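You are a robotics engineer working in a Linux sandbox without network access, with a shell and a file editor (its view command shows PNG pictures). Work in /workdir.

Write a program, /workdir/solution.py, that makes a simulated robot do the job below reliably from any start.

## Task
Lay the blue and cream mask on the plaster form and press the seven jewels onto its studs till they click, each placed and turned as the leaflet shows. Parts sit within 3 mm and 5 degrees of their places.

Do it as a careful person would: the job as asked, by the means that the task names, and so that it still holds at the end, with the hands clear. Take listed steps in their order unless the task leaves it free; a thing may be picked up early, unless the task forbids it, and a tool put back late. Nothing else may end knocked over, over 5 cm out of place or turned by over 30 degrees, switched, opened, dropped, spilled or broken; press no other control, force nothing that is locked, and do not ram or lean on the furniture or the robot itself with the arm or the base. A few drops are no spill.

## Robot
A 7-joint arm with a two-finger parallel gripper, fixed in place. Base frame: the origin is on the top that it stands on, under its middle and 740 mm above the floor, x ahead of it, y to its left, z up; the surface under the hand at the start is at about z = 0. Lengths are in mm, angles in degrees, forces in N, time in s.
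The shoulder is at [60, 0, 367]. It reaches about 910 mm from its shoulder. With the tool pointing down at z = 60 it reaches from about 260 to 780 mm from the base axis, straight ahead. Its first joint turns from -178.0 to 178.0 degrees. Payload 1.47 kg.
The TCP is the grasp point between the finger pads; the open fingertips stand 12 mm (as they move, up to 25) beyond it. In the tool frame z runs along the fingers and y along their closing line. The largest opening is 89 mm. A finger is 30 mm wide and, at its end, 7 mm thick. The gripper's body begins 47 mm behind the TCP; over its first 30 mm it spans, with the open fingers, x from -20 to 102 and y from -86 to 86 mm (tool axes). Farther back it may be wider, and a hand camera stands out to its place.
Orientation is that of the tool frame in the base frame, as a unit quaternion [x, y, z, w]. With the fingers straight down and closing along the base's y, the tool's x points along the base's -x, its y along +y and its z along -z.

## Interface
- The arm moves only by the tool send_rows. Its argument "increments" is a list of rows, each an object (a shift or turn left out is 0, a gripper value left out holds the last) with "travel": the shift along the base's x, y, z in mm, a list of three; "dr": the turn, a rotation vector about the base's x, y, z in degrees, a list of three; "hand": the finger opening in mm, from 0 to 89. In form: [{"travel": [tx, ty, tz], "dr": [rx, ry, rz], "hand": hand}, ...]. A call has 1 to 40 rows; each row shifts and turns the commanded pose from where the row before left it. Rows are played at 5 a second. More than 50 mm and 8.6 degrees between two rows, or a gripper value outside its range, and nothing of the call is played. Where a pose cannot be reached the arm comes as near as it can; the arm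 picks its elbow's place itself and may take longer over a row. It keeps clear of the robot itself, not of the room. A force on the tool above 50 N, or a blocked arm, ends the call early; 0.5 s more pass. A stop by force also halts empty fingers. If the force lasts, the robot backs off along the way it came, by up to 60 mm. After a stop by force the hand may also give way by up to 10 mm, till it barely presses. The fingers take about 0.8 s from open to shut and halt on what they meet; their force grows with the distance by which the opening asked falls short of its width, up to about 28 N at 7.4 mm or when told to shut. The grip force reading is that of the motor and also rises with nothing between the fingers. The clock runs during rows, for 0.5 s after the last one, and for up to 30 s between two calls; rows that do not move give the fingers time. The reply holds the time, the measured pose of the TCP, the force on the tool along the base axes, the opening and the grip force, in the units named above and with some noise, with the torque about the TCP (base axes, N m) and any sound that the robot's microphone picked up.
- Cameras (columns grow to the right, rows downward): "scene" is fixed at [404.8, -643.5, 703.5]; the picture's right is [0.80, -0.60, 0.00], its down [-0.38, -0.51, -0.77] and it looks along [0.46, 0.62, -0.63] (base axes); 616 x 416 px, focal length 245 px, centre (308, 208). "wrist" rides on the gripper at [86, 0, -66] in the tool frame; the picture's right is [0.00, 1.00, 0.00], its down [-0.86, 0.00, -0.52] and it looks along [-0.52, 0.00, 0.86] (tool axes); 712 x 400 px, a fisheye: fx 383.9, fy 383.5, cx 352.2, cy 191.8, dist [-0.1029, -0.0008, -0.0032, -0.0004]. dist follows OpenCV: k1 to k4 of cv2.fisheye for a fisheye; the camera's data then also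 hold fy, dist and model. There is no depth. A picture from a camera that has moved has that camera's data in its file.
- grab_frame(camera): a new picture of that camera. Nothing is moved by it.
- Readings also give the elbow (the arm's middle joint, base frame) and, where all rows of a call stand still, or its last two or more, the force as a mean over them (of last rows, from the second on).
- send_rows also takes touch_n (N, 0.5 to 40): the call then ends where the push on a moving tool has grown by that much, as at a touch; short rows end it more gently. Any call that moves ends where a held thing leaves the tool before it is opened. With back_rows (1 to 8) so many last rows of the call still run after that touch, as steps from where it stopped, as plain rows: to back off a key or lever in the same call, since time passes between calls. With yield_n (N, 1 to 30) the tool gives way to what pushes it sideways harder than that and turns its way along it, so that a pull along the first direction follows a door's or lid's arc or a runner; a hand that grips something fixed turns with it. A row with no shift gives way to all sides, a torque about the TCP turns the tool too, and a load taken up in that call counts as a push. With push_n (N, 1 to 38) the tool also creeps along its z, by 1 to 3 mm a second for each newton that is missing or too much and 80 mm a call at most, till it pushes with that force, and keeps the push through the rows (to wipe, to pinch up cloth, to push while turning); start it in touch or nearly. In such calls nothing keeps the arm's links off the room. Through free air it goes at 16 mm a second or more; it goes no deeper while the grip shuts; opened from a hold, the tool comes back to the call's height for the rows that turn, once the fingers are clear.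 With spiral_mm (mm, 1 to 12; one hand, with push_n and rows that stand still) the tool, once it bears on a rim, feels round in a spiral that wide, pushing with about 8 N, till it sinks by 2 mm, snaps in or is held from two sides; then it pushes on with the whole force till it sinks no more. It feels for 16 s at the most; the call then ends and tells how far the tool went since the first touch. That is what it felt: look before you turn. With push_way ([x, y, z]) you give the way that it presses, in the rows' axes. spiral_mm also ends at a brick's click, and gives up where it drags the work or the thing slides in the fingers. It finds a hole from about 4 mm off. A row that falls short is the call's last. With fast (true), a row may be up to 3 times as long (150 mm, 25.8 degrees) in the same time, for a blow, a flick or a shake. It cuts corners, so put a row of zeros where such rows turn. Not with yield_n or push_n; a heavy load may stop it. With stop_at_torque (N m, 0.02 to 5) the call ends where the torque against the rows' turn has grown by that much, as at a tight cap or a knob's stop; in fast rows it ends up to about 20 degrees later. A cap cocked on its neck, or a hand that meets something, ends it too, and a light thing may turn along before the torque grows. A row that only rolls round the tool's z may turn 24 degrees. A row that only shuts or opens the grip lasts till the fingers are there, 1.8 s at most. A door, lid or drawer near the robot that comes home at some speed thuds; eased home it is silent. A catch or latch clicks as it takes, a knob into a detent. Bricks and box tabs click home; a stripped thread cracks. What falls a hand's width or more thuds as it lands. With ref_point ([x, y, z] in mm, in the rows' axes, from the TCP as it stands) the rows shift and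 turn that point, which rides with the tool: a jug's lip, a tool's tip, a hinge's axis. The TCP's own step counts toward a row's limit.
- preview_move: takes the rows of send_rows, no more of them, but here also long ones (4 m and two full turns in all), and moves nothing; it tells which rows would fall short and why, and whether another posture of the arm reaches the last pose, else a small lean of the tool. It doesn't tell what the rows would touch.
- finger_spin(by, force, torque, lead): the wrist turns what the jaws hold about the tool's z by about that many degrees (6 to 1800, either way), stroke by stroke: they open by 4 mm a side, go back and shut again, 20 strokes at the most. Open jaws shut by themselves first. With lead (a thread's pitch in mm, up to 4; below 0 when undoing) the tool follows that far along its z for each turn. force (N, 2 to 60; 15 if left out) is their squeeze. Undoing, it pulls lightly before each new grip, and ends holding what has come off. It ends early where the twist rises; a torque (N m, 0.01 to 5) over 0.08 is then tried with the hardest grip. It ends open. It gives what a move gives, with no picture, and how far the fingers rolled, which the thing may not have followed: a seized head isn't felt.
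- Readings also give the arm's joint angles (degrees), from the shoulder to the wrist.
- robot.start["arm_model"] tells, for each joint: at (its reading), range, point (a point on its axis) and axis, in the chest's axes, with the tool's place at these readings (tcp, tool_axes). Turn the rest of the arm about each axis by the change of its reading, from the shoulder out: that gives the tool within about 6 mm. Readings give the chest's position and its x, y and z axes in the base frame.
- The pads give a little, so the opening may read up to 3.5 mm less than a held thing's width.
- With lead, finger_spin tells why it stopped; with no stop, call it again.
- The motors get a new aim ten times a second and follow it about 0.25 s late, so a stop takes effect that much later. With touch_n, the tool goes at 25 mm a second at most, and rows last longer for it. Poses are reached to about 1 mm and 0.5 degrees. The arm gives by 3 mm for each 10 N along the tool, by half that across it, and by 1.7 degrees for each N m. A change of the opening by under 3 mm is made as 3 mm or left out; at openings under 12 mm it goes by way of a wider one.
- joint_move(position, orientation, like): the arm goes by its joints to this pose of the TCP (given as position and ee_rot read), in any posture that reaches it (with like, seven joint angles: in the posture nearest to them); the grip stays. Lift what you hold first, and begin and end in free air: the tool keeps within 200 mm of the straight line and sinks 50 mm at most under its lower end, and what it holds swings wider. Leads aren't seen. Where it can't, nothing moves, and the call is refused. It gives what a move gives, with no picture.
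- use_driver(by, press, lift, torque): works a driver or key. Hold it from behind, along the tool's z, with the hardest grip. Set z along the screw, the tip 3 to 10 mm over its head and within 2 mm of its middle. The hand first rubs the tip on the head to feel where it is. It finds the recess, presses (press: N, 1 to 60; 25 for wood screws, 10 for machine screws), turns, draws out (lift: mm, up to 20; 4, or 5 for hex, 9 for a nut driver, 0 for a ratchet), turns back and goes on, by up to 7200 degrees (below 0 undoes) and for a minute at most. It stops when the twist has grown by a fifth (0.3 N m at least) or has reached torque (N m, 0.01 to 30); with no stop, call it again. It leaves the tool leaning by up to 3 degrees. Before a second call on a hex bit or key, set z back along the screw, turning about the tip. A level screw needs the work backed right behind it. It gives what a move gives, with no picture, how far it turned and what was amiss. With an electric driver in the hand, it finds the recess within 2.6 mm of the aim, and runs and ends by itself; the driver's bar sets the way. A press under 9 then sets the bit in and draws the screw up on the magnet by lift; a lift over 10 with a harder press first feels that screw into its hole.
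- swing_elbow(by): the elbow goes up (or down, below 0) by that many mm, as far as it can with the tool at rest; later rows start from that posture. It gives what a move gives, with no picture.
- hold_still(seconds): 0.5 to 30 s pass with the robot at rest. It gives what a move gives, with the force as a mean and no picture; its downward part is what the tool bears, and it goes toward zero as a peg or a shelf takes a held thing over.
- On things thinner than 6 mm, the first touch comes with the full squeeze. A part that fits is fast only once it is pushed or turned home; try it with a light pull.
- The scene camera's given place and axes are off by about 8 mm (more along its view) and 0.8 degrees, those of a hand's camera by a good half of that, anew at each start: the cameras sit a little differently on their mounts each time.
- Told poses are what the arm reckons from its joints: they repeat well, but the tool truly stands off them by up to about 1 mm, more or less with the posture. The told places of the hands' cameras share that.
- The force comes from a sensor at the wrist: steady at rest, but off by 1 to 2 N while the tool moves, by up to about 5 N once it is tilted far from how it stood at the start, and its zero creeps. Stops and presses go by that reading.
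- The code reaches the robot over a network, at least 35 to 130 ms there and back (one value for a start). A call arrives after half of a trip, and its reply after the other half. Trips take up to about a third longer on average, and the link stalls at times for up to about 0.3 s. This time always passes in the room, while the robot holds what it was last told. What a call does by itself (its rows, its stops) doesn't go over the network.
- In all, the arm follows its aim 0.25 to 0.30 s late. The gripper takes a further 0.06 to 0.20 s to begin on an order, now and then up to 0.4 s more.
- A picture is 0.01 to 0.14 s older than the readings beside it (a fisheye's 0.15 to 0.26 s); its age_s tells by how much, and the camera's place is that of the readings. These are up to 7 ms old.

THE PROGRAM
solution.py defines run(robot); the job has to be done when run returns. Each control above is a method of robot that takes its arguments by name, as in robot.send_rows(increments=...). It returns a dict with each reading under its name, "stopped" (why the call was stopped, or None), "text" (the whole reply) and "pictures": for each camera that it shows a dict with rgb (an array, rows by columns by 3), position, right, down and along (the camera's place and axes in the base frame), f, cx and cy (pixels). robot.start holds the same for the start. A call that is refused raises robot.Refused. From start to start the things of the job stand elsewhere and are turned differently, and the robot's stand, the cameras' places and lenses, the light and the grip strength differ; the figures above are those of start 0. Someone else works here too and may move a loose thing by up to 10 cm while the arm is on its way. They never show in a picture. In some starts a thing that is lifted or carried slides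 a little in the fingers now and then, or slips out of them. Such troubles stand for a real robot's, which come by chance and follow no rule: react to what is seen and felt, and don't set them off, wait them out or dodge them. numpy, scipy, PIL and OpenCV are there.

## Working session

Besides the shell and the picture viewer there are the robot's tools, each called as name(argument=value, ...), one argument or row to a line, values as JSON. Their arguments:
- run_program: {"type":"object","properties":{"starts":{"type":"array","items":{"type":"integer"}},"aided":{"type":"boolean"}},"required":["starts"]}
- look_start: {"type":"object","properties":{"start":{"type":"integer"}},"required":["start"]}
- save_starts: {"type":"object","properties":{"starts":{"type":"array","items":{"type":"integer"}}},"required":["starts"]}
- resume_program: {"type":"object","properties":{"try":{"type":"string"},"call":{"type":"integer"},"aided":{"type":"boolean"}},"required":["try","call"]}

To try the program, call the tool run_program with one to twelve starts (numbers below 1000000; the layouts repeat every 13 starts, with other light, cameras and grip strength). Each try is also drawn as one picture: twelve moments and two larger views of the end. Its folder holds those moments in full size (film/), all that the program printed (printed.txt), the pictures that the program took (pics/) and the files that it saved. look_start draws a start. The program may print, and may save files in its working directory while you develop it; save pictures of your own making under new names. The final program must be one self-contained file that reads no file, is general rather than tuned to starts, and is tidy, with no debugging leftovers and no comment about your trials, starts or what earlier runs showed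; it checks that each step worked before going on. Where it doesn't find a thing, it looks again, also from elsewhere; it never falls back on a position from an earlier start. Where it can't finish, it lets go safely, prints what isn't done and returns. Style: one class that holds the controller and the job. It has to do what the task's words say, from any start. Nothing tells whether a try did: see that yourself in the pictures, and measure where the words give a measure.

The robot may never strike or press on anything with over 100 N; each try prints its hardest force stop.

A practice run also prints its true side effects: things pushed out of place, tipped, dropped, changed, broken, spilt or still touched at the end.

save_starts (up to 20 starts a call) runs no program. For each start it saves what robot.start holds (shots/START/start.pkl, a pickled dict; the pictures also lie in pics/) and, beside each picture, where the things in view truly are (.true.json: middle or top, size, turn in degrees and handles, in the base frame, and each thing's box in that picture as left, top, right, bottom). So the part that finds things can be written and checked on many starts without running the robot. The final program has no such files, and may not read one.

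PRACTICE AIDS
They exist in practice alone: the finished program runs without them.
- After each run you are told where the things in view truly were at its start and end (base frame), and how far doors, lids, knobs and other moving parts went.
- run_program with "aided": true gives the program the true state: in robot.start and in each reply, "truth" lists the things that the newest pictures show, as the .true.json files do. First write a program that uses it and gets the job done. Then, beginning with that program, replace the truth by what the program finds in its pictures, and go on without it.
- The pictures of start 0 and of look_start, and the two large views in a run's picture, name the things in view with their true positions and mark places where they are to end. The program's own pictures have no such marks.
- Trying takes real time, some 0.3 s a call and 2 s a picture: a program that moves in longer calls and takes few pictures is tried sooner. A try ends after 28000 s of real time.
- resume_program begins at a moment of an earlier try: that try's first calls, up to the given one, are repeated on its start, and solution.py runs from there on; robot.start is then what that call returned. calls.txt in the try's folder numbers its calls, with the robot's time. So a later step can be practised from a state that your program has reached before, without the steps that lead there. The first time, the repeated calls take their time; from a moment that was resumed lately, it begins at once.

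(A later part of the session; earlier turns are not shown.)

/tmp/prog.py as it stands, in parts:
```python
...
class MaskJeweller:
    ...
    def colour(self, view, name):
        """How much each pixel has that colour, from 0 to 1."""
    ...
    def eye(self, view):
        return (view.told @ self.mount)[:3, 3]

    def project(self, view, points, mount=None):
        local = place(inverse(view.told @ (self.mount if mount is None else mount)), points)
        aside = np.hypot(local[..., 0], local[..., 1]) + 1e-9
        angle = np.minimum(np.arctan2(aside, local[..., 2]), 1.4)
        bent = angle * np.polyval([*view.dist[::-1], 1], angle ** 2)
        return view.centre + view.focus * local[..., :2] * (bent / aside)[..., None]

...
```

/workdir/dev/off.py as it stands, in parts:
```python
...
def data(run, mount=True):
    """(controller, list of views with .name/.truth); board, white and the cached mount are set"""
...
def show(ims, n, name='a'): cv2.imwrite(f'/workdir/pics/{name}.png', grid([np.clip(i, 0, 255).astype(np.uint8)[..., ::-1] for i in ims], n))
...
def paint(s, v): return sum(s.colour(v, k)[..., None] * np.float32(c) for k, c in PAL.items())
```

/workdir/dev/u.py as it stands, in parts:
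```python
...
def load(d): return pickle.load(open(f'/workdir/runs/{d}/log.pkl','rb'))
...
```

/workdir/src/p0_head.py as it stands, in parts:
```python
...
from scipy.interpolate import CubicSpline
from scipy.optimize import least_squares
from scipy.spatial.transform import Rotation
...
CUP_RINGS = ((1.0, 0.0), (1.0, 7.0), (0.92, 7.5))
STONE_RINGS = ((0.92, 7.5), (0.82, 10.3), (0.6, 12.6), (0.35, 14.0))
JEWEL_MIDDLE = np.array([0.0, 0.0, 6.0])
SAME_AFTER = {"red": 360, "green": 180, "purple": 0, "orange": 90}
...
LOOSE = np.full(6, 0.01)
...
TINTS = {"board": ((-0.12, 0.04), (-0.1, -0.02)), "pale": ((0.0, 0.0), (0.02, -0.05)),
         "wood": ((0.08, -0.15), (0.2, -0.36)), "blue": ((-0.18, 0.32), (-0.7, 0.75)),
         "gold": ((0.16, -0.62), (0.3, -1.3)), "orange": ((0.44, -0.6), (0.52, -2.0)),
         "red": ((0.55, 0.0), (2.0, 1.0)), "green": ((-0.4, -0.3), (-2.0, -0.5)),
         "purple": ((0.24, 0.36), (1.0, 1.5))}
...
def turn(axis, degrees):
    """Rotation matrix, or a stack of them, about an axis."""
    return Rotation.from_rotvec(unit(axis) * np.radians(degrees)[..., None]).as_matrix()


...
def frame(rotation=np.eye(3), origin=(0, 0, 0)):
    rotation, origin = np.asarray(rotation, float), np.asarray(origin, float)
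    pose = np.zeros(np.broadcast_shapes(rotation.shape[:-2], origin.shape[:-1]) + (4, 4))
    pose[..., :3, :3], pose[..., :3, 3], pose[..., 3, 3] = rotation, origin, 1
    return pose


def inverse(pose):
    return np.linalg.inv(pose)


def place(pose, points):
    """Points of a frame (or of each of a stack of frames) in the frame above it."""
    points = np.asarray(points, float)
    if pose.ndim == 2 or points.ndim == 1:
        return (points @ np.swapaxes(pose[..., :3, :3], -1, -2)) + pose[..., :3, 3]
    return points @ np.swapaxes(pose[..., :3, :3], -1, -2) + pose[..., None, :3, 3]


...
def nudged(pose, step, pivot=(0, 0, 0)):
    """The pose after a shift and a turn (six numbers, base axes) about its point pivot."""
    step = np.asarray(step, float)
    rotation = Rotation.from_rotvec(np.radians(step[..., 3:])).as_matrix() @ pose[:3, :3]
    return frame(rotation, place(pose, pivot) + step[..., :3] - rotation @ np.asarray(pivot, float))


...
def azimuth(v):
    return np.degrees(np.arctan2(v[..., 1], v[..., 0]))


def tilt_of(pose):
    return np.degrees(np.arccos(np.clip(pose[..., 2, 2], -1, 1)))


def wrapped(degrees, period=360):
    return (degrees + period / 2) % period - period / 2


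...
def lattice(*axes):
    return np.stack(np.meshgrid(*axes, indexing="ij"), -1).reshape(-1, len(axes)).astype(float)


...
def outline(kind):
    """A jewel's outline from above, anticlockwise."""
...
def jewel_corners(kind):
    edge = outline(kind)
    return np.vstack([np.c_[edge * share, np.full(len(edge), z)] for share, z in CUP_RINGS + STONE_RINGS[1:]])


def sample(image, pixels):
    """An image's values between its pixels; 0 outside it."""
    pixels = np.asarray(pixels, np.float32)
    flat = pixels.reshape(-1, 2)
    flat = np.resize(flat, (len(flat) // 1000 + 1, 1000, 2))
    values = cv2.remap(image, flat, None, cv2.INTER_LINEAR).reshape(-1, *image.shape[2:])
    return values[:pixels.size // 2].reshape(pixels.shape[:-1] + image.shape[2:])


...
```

```bash
cd /workdir && cat dev/off.py dev/tools.py dev/mk.sh dev/py; ls runs* 2>/dev/null | head -50
```

```text
"""offline: load the program's parts with a fake robot"""
import pickle, glob, json, numpy as np, cv2
np.set_printoptions(suppress=True, linewidth=190, precision=2)
src = ''.join(open(f).read() for f in sorted(glob.glob('/workdir/src/p*.py'))) + open('/workdir/dev/tools.py').read()
open('/tmp/prog.py', 'w').write(src)
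import sys; sys.path.insert(0, '/tmp')
from prog import *
from dev.u import grid, up, load
TR = json.load(open('/workdir/dev/truth.json'))
def fake(n=0):
    return Dev(SimpleNamespace(start=pickle.load(open(f'/workdir/shots/{n}/start.pkl', 'rb'))))
RUNS = ['016_start13', '016_start1', '015_start2', '016_start16', '016_start17', '016_start18', '016_start6', '016_start7', '015_start8', '016_start22', '016_start23', '015_start24', '016_start12']
def data(run, mount=True):
    """(controller, list of views with .name/.truth); board, white and the cached mount are set"""
    import os
    n = int(run.split('start')[1]); s = fake(n % 13); s.log = None; L = load(run); V = []
    f = f'/workdir/dev/cache/{run}.pkl'; C = pickle.load(open(f, 'rb')) if os.path.exists(f) else {}
    if mount and 'mount' in C: s.mount, s.calibrated = C['mount'], True
    for l in L:
        s.tool, s.opening = l['tool'], l['opening']; v = s.view_of(l['pic']); v.name = l['name']; v.truth = l['truth']; V.append(v)
    s.overview = [v for v in V if v.name == 'over'][-3:]
    if 'white' in C:
        s.white, s.board = C['white'], C['board']
        if mount:
            for k in ('form', 'mask', 'leaflet'): setattr(s, k, C.get(k))
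    else:
        s.place_board(s.overview); cache(run, white=s.white, board=s.board)
    s.T = TR[str(n % 13)]
    return s, V
def cache(run, **k):
    import os
    os.makedirs('/workdir/dev/cache', exist_ok=True); f = f'/workdir/dev/cache/{run}.pkl'
    C = pickle.load(open(f, 'rb')) if os.path.exists(f) else {}; C.update(k); pickle.dump(C, open(f, 'wb'))
def tpose(t): return frame(turn(Z, t['yaw']), [*t['centre'][:2], t['foot_top_z'][0]])
def show(ims, n, name='a'): cv2.imwrite(f'/workdir/pics/{name}.png', grid([np.clip(i, 0, 255).astype(np.uint8)[..., ::-1] for i in ims], n))
PAL = dict(board=(60, 90, 90), pale=(230, 230, 230), wood=(150, 120, 110), blue=(0, 60, 255), gold=(255, 255, 0), orange=(255, 120, 0), red=(255, 0, 0), green=(0, 200, 0), purple=(170, 0, 255))
def paint(s, v): return sum(s.colour(v, k)[..., None] * np.float32(c) for k, c in PAL.items())


import pickle, json, time
np.set_printoptions(suppress=True, linewidth=170, precision=2)


class Dev(MaskJeweller):
    def __init__(s, robot):
        s.log = []; s.known = {}; s.tag = ''; s.things = []
        super().__init__(robot)

    def note(s, reply):
        if reply.get('truth'): s.learn(reply['truth'])
        return super().note(reply)

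    def learn(s, truth):
        things = truth['things'] if isinstance(truth, dict) else truth
        s.things = things

    def shot(s, name):
        s.note(s.robot.hold_still(seconds=0.5))
        o = s.robot.grab_frame(camera='wrist')
        if o.get('truth'): s.learn(o['truth'])
        s.log.append(dict(name=name, pic=o['pictures']['wrist'], truth=o.get('truth'), tool=s.tool, opening=s.opening))

    def view_of(s, shot):
        if s.log is not None:
            s.log.append(dict(name=s.tag, pic=shot, tool=s.tool, opening=s.opening, truth=s.things, t=s.reply['time']))
        return super().view_of(shot)

    def find(s, word):
        return [t for t in s.things if word in t['name']]

    def say(s, tag):
        r = s.reply
        print(tag, 't', r['time'], 'pos', r['position'], 'F', r['contact_force'], 'T', r['ft_torque'], 'w', r['gripper_width'], r['gripper_force'],
              'stop', r['stopped'], {k: v for k, v in r.items() if 'sound' in k or 'hear' in k})

    def view(s, target, heading, dip, dist):
        R = hand_turn(heading, dip)
        return frame(R, np.asarray(target, float) - R @ (LENS + SIGHT * dist))

    def save(s):
        pickle.dump(s.log, open('log.pkl', 'wb'))

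    def load_truth(s, T):
        for t in T:
            if 'board' in t['name']: s.board = frame(turn(Z, t['yaw']), [*t['centre'][:2], 0])
            if 'leaflet' in t['name']: s.leaflet = SimpleNamespace(pose=frame(turn(Z, t['yaw']), [*t['centre'][:2], 0]) @ frame(origin=[0, -96, 0]), half=210)
            if 'form' in t['name']: s.form = frame(turn(Z, t['yaw']), [*t['centre'][:2], 9.3])
            if 'mask' in t['name']: s.mask = frame(turn(Z, t['yaw']), [*t['centre'][:2], 9.3])
            if t['name'].endswith('jewel'):
                k = t['name'].split()[0]; p = frame(turn(Z, t['yaw']), [*t['centre'][:2], t['foot_top_z'][0] + .3])
                if k == 'red': p = p @ frame(np.eye(3), [0, -4.5, 0])
                s.loose.append(SimpleNamespace(kind=k, pose=p, doubt=1, tilt=t['tilt']))
#!/bin/bash
# usage: mk.sh script [layout]
cd /workdir
cat src/p*.py dev/tools.py > solution.py
if [ -n "$2" ]; then python3 -c "
import json
print('\nTRUTH =',json.load(open('dev/truth.json'))['$2'])" >> solution.py; fi
cat dev/$1.py >> solution.py
python3 -c "import ast;ast.parse(open('solution.py').read())"
#!/bin/bash
cd /workdir; PYTHONPATH=/workdir:$PYTHONPATH python3 "$@"
003_start6
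004_start6
005_start11
006_start0
006_start10
006_start3
006_start8
007_start4
008_start11
009_start11
010_start11
011_start11
012_start11
013_start12
014_start5
015_start2
015_start24
015_start8
016_start1
016_start12
016_start13
016_start16
016_start17
016_start18
016_start22
016_start23
016_start6
016_start7
```

View /workdir/start0/pics/000_scene.png

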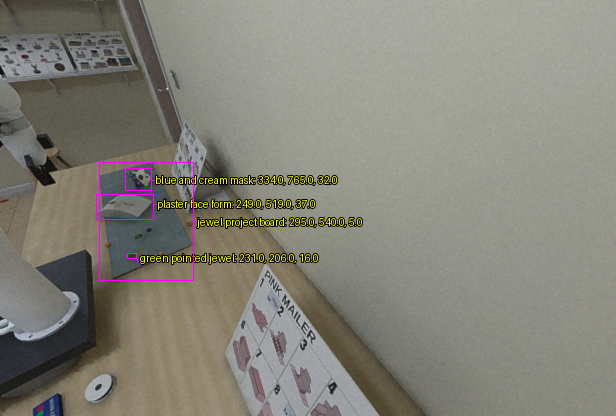

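```bash
cd /workdir && cat dev/x5.py dev/x3.py dev/x2.py; cat dev/u.py; cat dev/e4.py; python3 -c "
import json
T=json.load(open('dev/truth.json'))
for t in T['8']: print(t)
"
```

```text
def run(robot):
    s = Dev(robot)
    try:
        s.tag = 'over'; s.find_board(); print(s.board[:3, 3], azimuth(s.board[:3, 0]), s.white)
        T = min(ALL.values(), key=lambda T: min(np.linalg.norm(np.subtract(t['centre'], u['centre'])) for t in T for u in s.things if u['name'] == t['name'] and 'jewel ' not in u['name']))
        s.load_truth(T)
        if s.leaflet is None: s.leaflet = SimpleNamespace(pose=s.board @ frame(origin=[0, 175, 0]), half=330)
        s.tag = 'form'; print(len(s.views_of(place(s.form, [0, 0, 30]), 230, 4)))
        s.tag = 'mask'; print(len(s.views_of(place(s.mask, [0, 0, 25]), 220, 3)))
        for t in T:
            if t['name'].endswith('jewel'):
                s.tag = json.dumps(t); print(len(s.views_of(np.array(t['centre'], float), 165, 3)), end=' ')
    finally:
        s.save()


def run(robot):
    s = Dev(robot)
    try:
        a = s.tool[:3, 3].copy()
        std = set(s.reply) | {'mean force'}
        def say(t):
            r = s.reply; print(t, r['time'], s.tool[:3, 3] - a, r['contact_force'], r['ft_torque'], r['stopped'], [l for l in r['text'].split('\n') if l.split(':')[0] not in std and not l.startswith('joints allow')], {k: r[k] for k in r if k not in std and not k.startswith('joints allow')})
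        say('start')
        s.play([{'travel': [0, 0, -1.0]}] * 3); say('touch')
        for f in (10, 24, 38):
            s.play([{}] * 8, push_n=f, yield_n=1); say('push%d' % f)
        for f in (27, 17, 9, 3):
            s.play([{}] * 5, push_n=f, yield_n=1); say('push%d' % f)
        s.shot('pressed'); print(s.find('green'), s.find('form'))
        s.grip(26); say('open')
        s.glide(shifted(s.tool, 40 * Z), 8); s.shot('away'); print(s.find('green'), s.find('mask'))
        s.mask = s.form = None
        s.glide(s.view([409, 283, 60], 0, 0, 110), 10); s.shot('close')
    finally:
        s.save()

FORM = [369.64173886920076, 263.6545583493853, 9.74192705727336, -0.010377252164959078, 0.01539098676805258, -0.5670864943247423]

def run(robot):
    s = Dev(robot)
    try:
        s.load_truth(TRUTH)
        s.form = frame(turn(Z, FORM[5]), FORM[:3]); s.mask = s.form @ frame(np.eye(3), [0, 1.6, 13.4])
        s.grip(34)
        j = [j for j in s.loose if j.kind == 'green' and j.pose[0, 3] < 500][0]
        tgt = s.mask @ frame(np.eye(3), BOSSES[1])
        g = frame(hand_turn(180), [0, 0, 3 + fingertip(17)])
        print(s.postures(np.array([j.pose @ g, tgt @ frame(turn(Z, 180)) @ g])))
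        tgt = tgt @ frame(turn(Z, 180))
        print(s.travel(shifted(j.pose @ g, 40 * Z))); s.shot('pre')
        s.glide(j.pose @ g, 8); s.settle_at(j.pose @ g); s.say('down'); s.shot('down')
        s.grip(0); s.say('grip'); s.shot('grip'); print(s.find('green'))
        s.loose = [o for o in s.loose if o is not j]
        s.glide(shifted(j.pose @ g, 40 * Z), 8); s.shot('lift'); print(s.find('green'))
        print(s.travel(shifted(tgt @ g, 30 * Z))); s.shot('hover')
        s.glide(shifted(tgt @ g, 7 * Z), 5); s.settle_at(shifted(tgt @ g, 7 * Z)); s.shot('hover2'); print(s.find('green'), tgt[:3, 3])
        for i in range(26):
            s.play([{'travel': [0, 0, -0.6]}, {}, {}]); r = s.reply
            print(i, s.tool[:3, 3] - (tgt @ g)[:3, 3], r['contact_force'], r['ft_torque'], r['text'][:200] if 'click' in r['text'] else '')
            if r['contact_force'][2] > 36: break
        print(s.reply.keys()); print(s.reply['text'][:600])
        s.shot('pressed'); print(s.find('green'))
        s.glide(shifted(s.tool, 8 * Z), 2, touch_n=20); s.say('pull')
        s.grip(34); s.shot('open')
        s.glide(shifted(s.tool, 40 * Z), 8); s.shot('away'); print(s.find('green'), s.find('mask'))
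    finally:
        s.save()
import pickle,cv2,numpy as np
def grid(l,n):
    h=max(i.shape[0] for i in l); w=max(i.shape[1] for i in l)
    l=[cv2.copyMakeBorder(i,0,h-i.shape[0],0,w-i.shape[1],0) for i in l]
    while len(l)%n: l=l+[np.zeros_like(l[0])]
    return np.vstack([np.hstack(l[i:i+n]) for i in range(0,len(l),n)])
def up(i,f): return cv2.resize(np.ascontiguousarray(i),None,fx=f,fy=f,interpolation=cv2.INTER_CUBIC)
def load(d): return pickle.load(open(f'/workdir/runs/{d}/log.pkl','rb'))
def flip(l): return l['pic']['rgb'][::-1,::-1,::-1]
def proj(pic,P):
    Q=(np.asarray(P,float)-pic['position'])@np.array([pic['right'],pic['down'],pic['along']]).T
    r=np.hypot(Q[...,0],Q[...,1])+1e-9; th=np.arctan2(r,Q[...,2]); k=pic['dist']; t2=th*th
    d=th*(1+t2*(k[0]+t2*(k[1]+t2*(k[2]+t2*k[3]))))/r
    return np.stack([pic['cx']+pic['f']*d*Q[...,0],pic['cy']+pic['fy']*d*Q[...,1]],-1)
def crop(l,P,h,f):
    u=proj(l['pic'],P); return up(cv2.getRectSubPix(l['pic']['rgb'],(2*h,2*h),tuple(map(float,u)))[::-1,::-1,::-1],f)
def run(robot):
    a=Arm(robot); K=Kin(robot.start)
    sc=robot.start['pictures']['scene']; c=sc['position']; 
    h=unit(np.r_[sc['along'][:2],0]); az=np.degrees(np.arctan2(h[1],h[0]))
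    p=c+h*400; p[2]=260
    for d,w in ((90,30),(0,30),(0,89),(180,30),(-90,30)):
        R=down(az+d); q=K.ik(p,R)
        if q is None: print('no',d); continue
        try: o=a.jm(p,R,like=list(np.degrees(q)))
        except robot.Refused as e: print(e); continue
        a.grip(w); a.shot('hand','scene'); a.log[-1]['q']=o['joint angles']
    for p,R in (([450,0,250],view_rot(0,20)),([350,250,250],view_rot(45,20)),([350,-250,250],view_rot(-45,20)),([400,0,400],view_rot(0,70)),([400,0,400],view_rot(-90,80))):
        q=K.ik(np.array(p,float),R)
        try: o=a.jm(p,R,like=None if q is None else list(np.degrees(q)))
        except robot.Refused as e: print(e); continue
        a.grip(89); a.shot('rig')
    a.save()
{'name': 'plaster face form', 'centre': [429.0, -44.0, 37.0], 'size': [190.0, 106.0, 55.0], 'yaw': 121.0, 'tilt': 0, 'foot_top_z': [9.0, 64.0], 'box': [496, 176, 620, 298]}
{'name': 'blue and cream mask', 'centre': [267.0, 103.0, 32.0], 'size': [190.0, 94.0, 47.0], 'yaw': -37.0, 'tilt': 0, 'foot_top_z': [9.0, 56.0], 'box': [609, 67, 694, 200]}
{'name': 'red teardrop jewel', 'centre': [713.0, -304.0, 16.0], 'size': [21.0, 30.0, 14.0], 'yaw': -141.0, 'tilt': 0, 'foot_top_z': [9.0, 23.0], 'box': [368, 363, 383, 373]}
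{'name': 'green pointed jewel', 'centre': [593.0, -401.0, 8.0], 'size': [28.0, 17.0, 14.0], 'yaw': 109.0, 'tilt': 90, 'foot_top_z': [-2.0, 19.0], 'box': [304, 318, 323, 330]}
{'name': 'green pointed jewel', 'centre': [759.0, -125.0, 8.0], 'size': [28.0, 17.0, 14.0], 'yaw': -64.0, 'tilt': 130, 'foot_top_z': [-7.0, 22.0], 'box': [458, 365, 473, 377]}
{'name': 'purple round jewel', 'centre': [402.0, -187.0, 11.0], 'size': [19.0, 19.0, 14.0], 'yaw': 8.0, 'tilt': 38, 'foot_top_z': [-2.0, 25.0], 'box': [473, 216, 489, 233]}
{'name': 'purple round jewel', 'centre': [565.0, -141.0, 16.0], 'size': [19.0, 19.0, 14.0], 'yaw': 22.0, 'tilt': 0, 'foot_top_z': [9.0, 23.0], 'box': [478, 305, 490, 317]}
{'name': 'orange square jewel', 'centre': [635.0, -231.0, 16.0], 'size': [16.0, 16.0, 14.0], 'yaw': -97.0, 'tilt': 0, 'foot_top_z': [9.0, 23.0], 'box': [416, 336, 429, 348]}
{'name': 'orange square jewel', 'centre': [518.0, -329.0, 8.0], 'size': [16.0, 16.0, 14.0], 'yaw': 18.0, 'tilt': 122, 'foot_top_z': [-3.0, 18.0], 'box': [356, 285, 369, 301]}
{'name': 'jewel leaflet', 'centre': [705.0, 96.0, 133.0], 'size': [420.0, 193.0, 265.0], 'yaw': -43.0, 'tilt': 0, 'foot_top_z': [0.0, 265.0], 'box': [209, 107, 510, 435]}
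{'name': 'jewel project board', 'centre': [460.0, -51.0, 5.0], 'size': [800.0, 260.0, 9.0], 'yaw': -43.0, 'tilt': 0, 'foot_top_z': [0.0, 9.0], 'box': [64, -165, 557, 302]}
```

```bash
cd /workdir && cat > /tmp/a.py <<'E'
from dev.off import *
ims=[]
for run in ['015_start8','016_start13']:
    s,V=data(run)
    for v in V:
        if v.name.startswith('{'):
            t=json.loads(v.name)
            u=s.project(v,np.array(t['centre'],float))
            ims.append(up(cv2.getRectSubPix(v.rgb,(84,84),tuple(map(float,u))),2)[::-1,::-1])
show(ims,9)
print(len(ims))
E
dev/py /tmp/a.py
```

```text
42
```

View /workdir/pics/a.png

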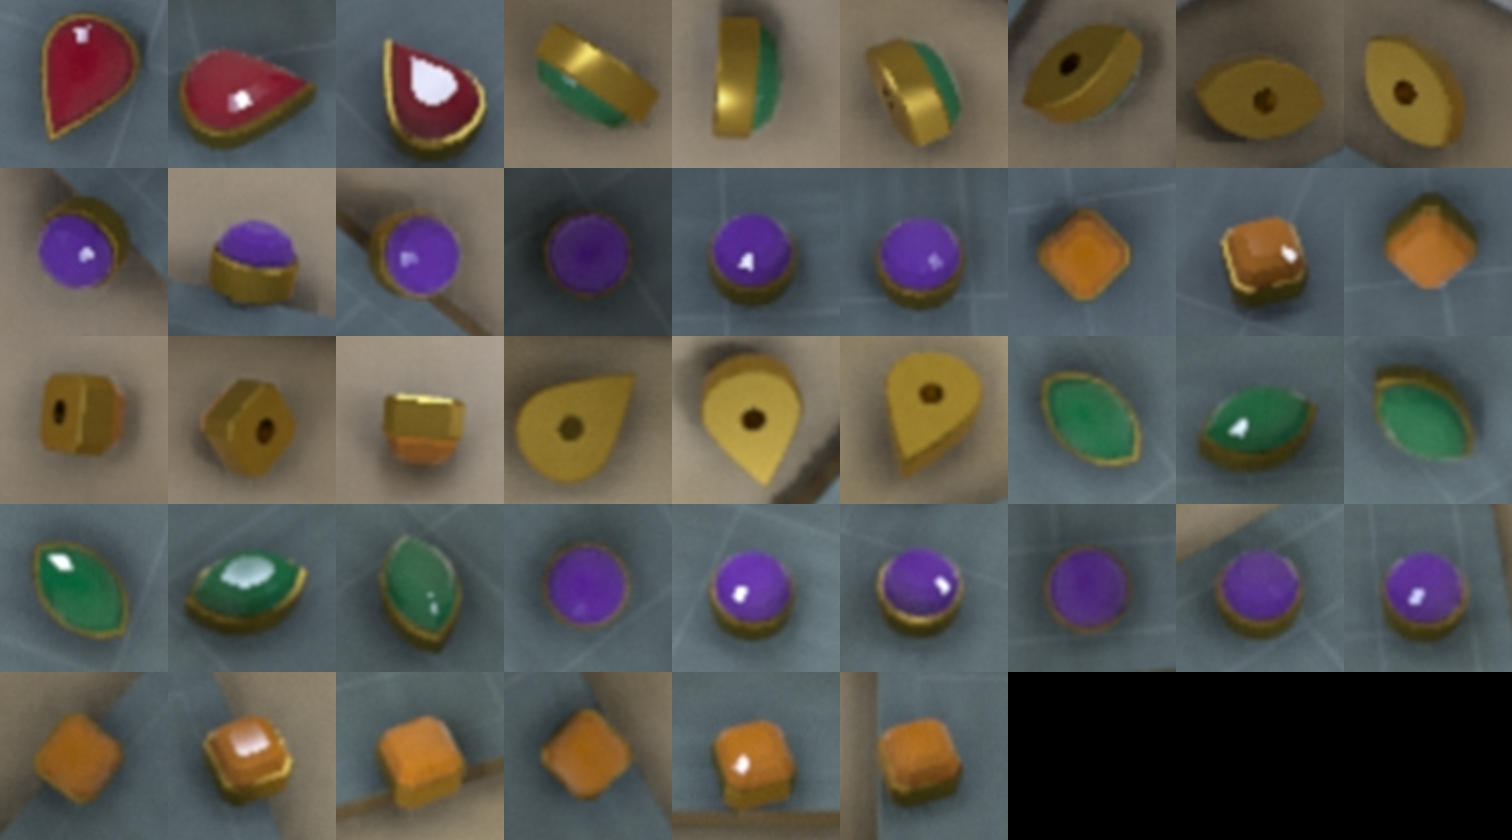

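```bash
cd /workdir && python3 - <<'E'
import re
p='src/p0_head.py'; t=open(p).read()
t=t.replace('from scipy.optimize import least_squares','from scipy.optimize import least_squares, minimize')
t=t.replace('''def sample(image, pixels):''','''def jewel_skin(kind, spacing):
    """Patches of a jewel's surface: their middles, their areas as vectors, and which are stone."""
    edge = outline(kind)
    edge = np.vstack([np.linspace(a, b, int(np.linalg.norm(b - a) / spacing + 0.5) or 1, endpoint=False)
                      for a, b in zip(edge, np.roll(edge, -1, 0))])
    profile = np.array([(0.3, 0.0), *CUP_RINGS, *STONE_RINGS[1:], (0.0, JEWEL_HEIGHT)])
    rings = np.vstack([np.linspace(a, b, int(np.hypot(*(b - a) * [9, 1]) / spacing) + 1, endpoint=False)
                       for a, b in zip(profile, profile[1:])] + [profile[-1]])
    net = np.array([np.c_[edge * share, np.full(len(edge), z)] for share, z in rings])
    onward = np.roll(net, -1, 1)
    middles = ((net + onward)[1:] + (net + onward)[:-1]).reshape(-1, 3) / 4
    areas = np.cross(onward[1:] - net[:-1], net[1:] - onward[:-1]).reshape(-1, 3) / 2
    return middles, areas, middles[:, 2] > CUP_RINGS[-1][1]


def sample(image, pixels):''')
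t=t.replace("JEWEL_MIDDLE = np.array([0.0, 0.0, 6.0])","JEWEL_HEIGHT, JEWEL_MIDDLE = 14.0, np.array([0.0, 0.0, 6.0])")
open(p,'w').write(t)
E
cat > src/p5_jewels.py <<'E'

    # ------------------------------------------------------------------ finding the jewels

    def evidence(self, view, kind):
        """For and against each pixel being that jewel's cup, and being its stone."""
        if (kind, "evidence") not in view.colours:
            stone, gold = self.colour(view, kind), self.colour(view, "gold")
            cup = gold if kind == "orange" else gold + self.colour(view, "orange")
            other = sum(self.colour(view, name) for name in TINTS if name not in (kind, "gold", "orange", "pale"))
            alike = 0.6 if kind == "orange" else 0.0
            view.colours[kind, "evidence"] = np.dstack(
                [cup + alike * stone - other, stone + alike * cup - other]) * view.seen[..., None]
        return view.colours[kind, "evidence"]

    def likeness(self, views, kind, poses, skin):
        """The area, in square mm a view, that speaks for the jewel at each pose; and all its area."""
        middles, areas, stone = skin
        points, areas, total, whole = place(poses, middles), areas @ np.swapaxes(poses[:, :3, :3], 1, 2), 0, 0
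        for view in views:
            sight = self.eye(view) - points
            span = np.linalg.norm(sight, axis=-1)
            facing = np.maximum((areas * sight).sum(-1), 0) * span.mean() ** 2 / span ** 3
            votes = sample(self.evidence(view, kind), self.project(view, points))
            total, whole = total + (facing * np.where(stone, votes[..., 1], votes[..., 0])).sum(1), whole + facing.sum(1)
        return total / len(views), whole / len(views)

    def fit_jewel(self, views, kind, pose, firm=LOOSE, spacing=0.8):
        """The jewel's best pose near a guess, the area that speaks for it and that area's share."""
        skin, scale = jewel_skin(kind, spacing), np.array([1, 1, 1, 6, 6, 6])
        probes = 0.3 * spacing * np.vstack([np.eye(6), -np.eye(6)])

        def cost(step):
            steps = (step + probes) * scale
            costs = np.sum((steps * firm) ** 2, 1) * 30 - self.likeness(views, kind, nudged(pose, steps, JEWEL_MIDDLE), skin)[0]
            return costs.mean(), (costs[:6] - costs[6:]) / (0.6 * spacing)

        step = minimize(cost, np.zeros(6), jac=True, method="L-BFGS-B", options={"maxfun": 30, "maxls": 5, "ftol": 1e-5}).x
        pose = nudged(pose, step * scale, JEWEL_MIDDLE)
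        area, whole = self.likeness(views, kind, pose[None], skin)
        return pose, area[0], area[0] / whole[0]

    def jewel_tint(self, view):
        return sum(self.colour(view, name) for name in ("gold", *SAME_AFTER))

    def jewel_near(self, views, spot, reach):
        """The middle of the jewel that the views show nearest to a spot."""
        steps = np.arange(-reach, reach + 1, 2)
        points = lattice(steps, steps, (6, 10, 15)) + spot * [1, 1, 0]
        votes = np.exp(-0.5 * np.sum((points - spot)[:, :2] ** 2, 1) / reach ** 2)
        for view in views:
            blur = 5 * view.focus[0] / np.linalg.norm(self.eye(view) - spot)
            votes *= sample(cv2.GaussianBlur(self.jewel_tint(view), (0, 0), blur), self.project(view, points)) + 0.02
        return points[np.argmax(votes)]

    def identify(self, views, middle):
        """The kind, pose and share of agreeing area of the jewel round a point."""
        fits = []
        for kind, period in SAME_AFTER.items():
            lean, tilt, spin = lattice(np.arange(0, 360, 30), (0, 35, 90, 130, 180), np.arange(0, period or 1, 30)).T
            keep = (tilt % 180 > 0) | (lean == 0)
            rotations = (turn(Z, lean) @ turn(X, tilt) @ turn(Z, spin))[keep]
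            centre = JEWEL_MIDDLE + np.r_[outline(kind).max(0) + outline(kind).min(0), 0] / 4
            poses = frame(rotations, middle - rotations @ centre)
            areas = self.likeness(views, kind, poses, jewel_skin(kind, 2.5))[0]
            for level in np.unique(tilt):
                best = np.argmax(np.where(tilt[keep] == level, areas, -np.inf))
                fits.append((areas[best], kind, poses[best]))
        fits = [(self.fit_jewel(views, kind, pose, spacing=1.8), kind) for _, kind, pose in sorted(fits, key=lambda f: -f[0])[:6]]
        (pose, _, _), kind = max(fits, key=lambda f: f[0][1])
        self.fits = fits
        pose, _, share = self.fit_jewel(views, kind, pose)
        return kind, pose, share
E
cat > dev/j2.py <<'E'
from dev.off import *
import time
out=[]
for run in (sys.argv[1:] or RUNS):
    s,V=data(run)
    names=[]
    for v in V:
        if v.name.startswith('{') and v.name not in names: names.append(v.name)
    for n in names:
        t=json.loads(n); vs=[v for v in V if v.name==n]
        c=np.array(t['centre'],float)
        live=[u for u in vs[0].truth if u['name']==t['name'] and np.linalg.norm(np.subtract(u['centre'],c))<3]
        if not live: print(run,t['name'],'absent'); continue
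        t0=time.time()
        m=s.jewel_near(vs,c+[5,-4,0],24)
        k,p,sh=s.identify(vs,m)
        cc=place(p,[0,4.5 if k=='red' else 0,7])
        per=SAME_AFTER[k]
        second=max([f[0][1] for f in s.fits if f[1]!=k]+[0])
        print(run[4:],t['name'][:6],k[:3],len(vs),'d',cc-c,'tilt %3d %5.1f'%(t['tilt'],tilt_of(p)),'yaw %5.1f'%(wrapped(azimuth(p[:3,0])-t['yaw'],per) if per else 0),'share %.2f'%sh,'lead %.0f'%(max(f[0][1] for f in s.fits)-second),'low %.1f'%place(p,jewel_corners(k))[:,2].min(),'%.1fs'%(time.time()-t0))
        out.append((run,n,k,p))
if len(sys.argv)<2: pickle.dump(out,open('dev/cache/jewels.pkl','wb'))
E
dev/py dev/j2.py 015_start8 016_start13
```

```text
start8 red te red 3 d [-3.13  5.72 -3.84] tilt   0  26.0 yaw 143.7 share 0.46 lead 189 low -0.7 1.0s
start8 green  gre 3 d [-0.72  0.24 -1.2 ] tilt  90  94.4 yaw  -0.7 share 0.78 lead 163 low -1.7 0.9s
start8 green  gre 3 d [-1.22  0.67 -3.43] tilt 130 137.5 yaw   1.3 share 0.91 lead 64 low -3.3 1.0s
start8 purple pur 3 d [-0.94  0.44 -0.71] tilt  38  37.6 yaw   0.0 share 0.69 lead 215 low -1.0 1.0s
start8 purple pur 3 d [-0.75  0.12 -0.77] tilt   0   3.6 yaw   0.0 share 0.68 lead 207 low 7.7 0.9s
start8 orange ora 3 d [-0.89  0.37 -1.78] tilt   0   0.2 yaw   0.9 share 0.72 lead 16 low 7.2 0.9s
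start8 orange ora 3 d [-1.54  1.05 -2.23] tilt 122 123.0 yaw  -0.7 share 0.88 lead 39 low -1.6 0.8s
start13 red te red 3 d [-0.03 -0.29 -1.75] tilt 180 174.3 yaw   0.2 share 0.89 lead 62 low -2.4 1.0s
start13 green  gre 3 d [-0.08 -0.37  0.1 ] tilt   0   3.0 yaw   2.1 share 0.72 lead 248 low 8.4 0.8s
start13 green  gre 3 d [-0.08 -0.77 -0.02] tilt   0   1.6 yaw   1.0 share 0.59 lead 201 low 8.7 1.0s
start13 purple pur 3 d [-0.19 -0.47  0.69] tilt   0   4.1 yaw   0.0 share 0.64 lead 194 low 9.0 0.9s
start13 purple pur 3 d [-0.28 -0.35  0.36] tilt   0   4.1 yaw   0.0 share 0.66 lead 201 low 8.7 0.8s
start13 orange ora 3 d [ 0.04 -0.77 -0.87] tilt   0   2.9 yaw  -0.9 share 0.67 lead 10 low 7.7 0.8s
start13 orange ora 3 d [-0.11 -0.39 -0.74] tilt   0   2.2 yaw  -1.2 share 0.73 lead 17 low 7.9 0.8s
```

```bash
cd /workdir && cat >> dev/off.py <<'E'
def overlay(s, v, k, p, h=40, f=3, img=None):
    u = s.project(v, place(p, JEWEL_MIDDLE)); u = np.round(u)
    im = up(cv2.getRectSubPix(np.float32(v.rgb if img is None else img), (2 * h + 1, 2 * h + 1), tuple(map(float, u))), f).clip(0, 255).astype(np.uint8).copy()
    e = outline(k); eye = place(inverse(p), s.eye(v))
    def px(P): return np.round(((s.project(v, place(p, P)) - u + h + .5) * f - .5) * 16).astype(np.int32)
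    C = jewel_corners(k)
    cv2.polylines(im, [cv2.convexHull(px(C))], True, (255, 255, 255), 1, cv2.LINE_AA, 4)
    cv2.polylines(im, [cv2.convexHull(px(C[C[:, 2] >= STONE_RINGS[0][1]]))], True, (0, 255, 255), 1, cv2.LINE_AA, 4)
    return im
E
cat > /tmp/a.py <<'E'
from dev.off import *
ims=[]
for run in ['015_start8']:
    s,V=data(run)
    names=[]
    for v in V:
        if v.name.startswith('{') and v.name not in names: names.append(v.name)
    for n in [names[i] for i in (0,1,2,6)]:
        t=json.loads(n); vs=[v for v in V if v.name==n]
        m=s.jewel_near(vs,np.array(t['centre'],float)+[5,-4,0],24)
        k,p,sh=s.identify(vs,m); print(m,t['centre'],[(f[1],round(f[0][1]),round(tilt_of(f[0][0]))) for f in s.fits])
        ims+=[overlay(s,v,k,p) for v in vs]+[overlay(s,v,k,p,img=paint(s,v)) for v in vs]
show(ims,6)
E
dev/py /tmp/a.py
```

```text
[ 710. -300.   10.] [713.0, -304.0, 16.0] [('red', 189, 30), ('red', 187, 1), ('red', 160, 52), ('red', 146, 57), ('red', 25, 176), ('orange', -137, 93)]
[ 592. -401.    6.] [593.0, -401.0, 8.0] [('green', 255, 89), ('green', 262, 95), ('green', 157, 165), ('green', 260, 90), ('orange', 99, 92), ('purple', 93, 94)]
[ 756. -125.    6.] [759.0, -125.0, 8.0] [('green', 321, 137), ('green', 316, 160), ('orange', 246, 132), ('red', 257, 137), ('purple', 251, 141), ('purple', 239, 177)]
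[ 517. -329.    6.] [518.0, -329.0, 8.0] [('orange', 223, 123), ('purple', 185, 135), ('orange', 224, 122), ('orange', 184, 170), ('green', 175, 120), ('orange', 152, 38)]
```

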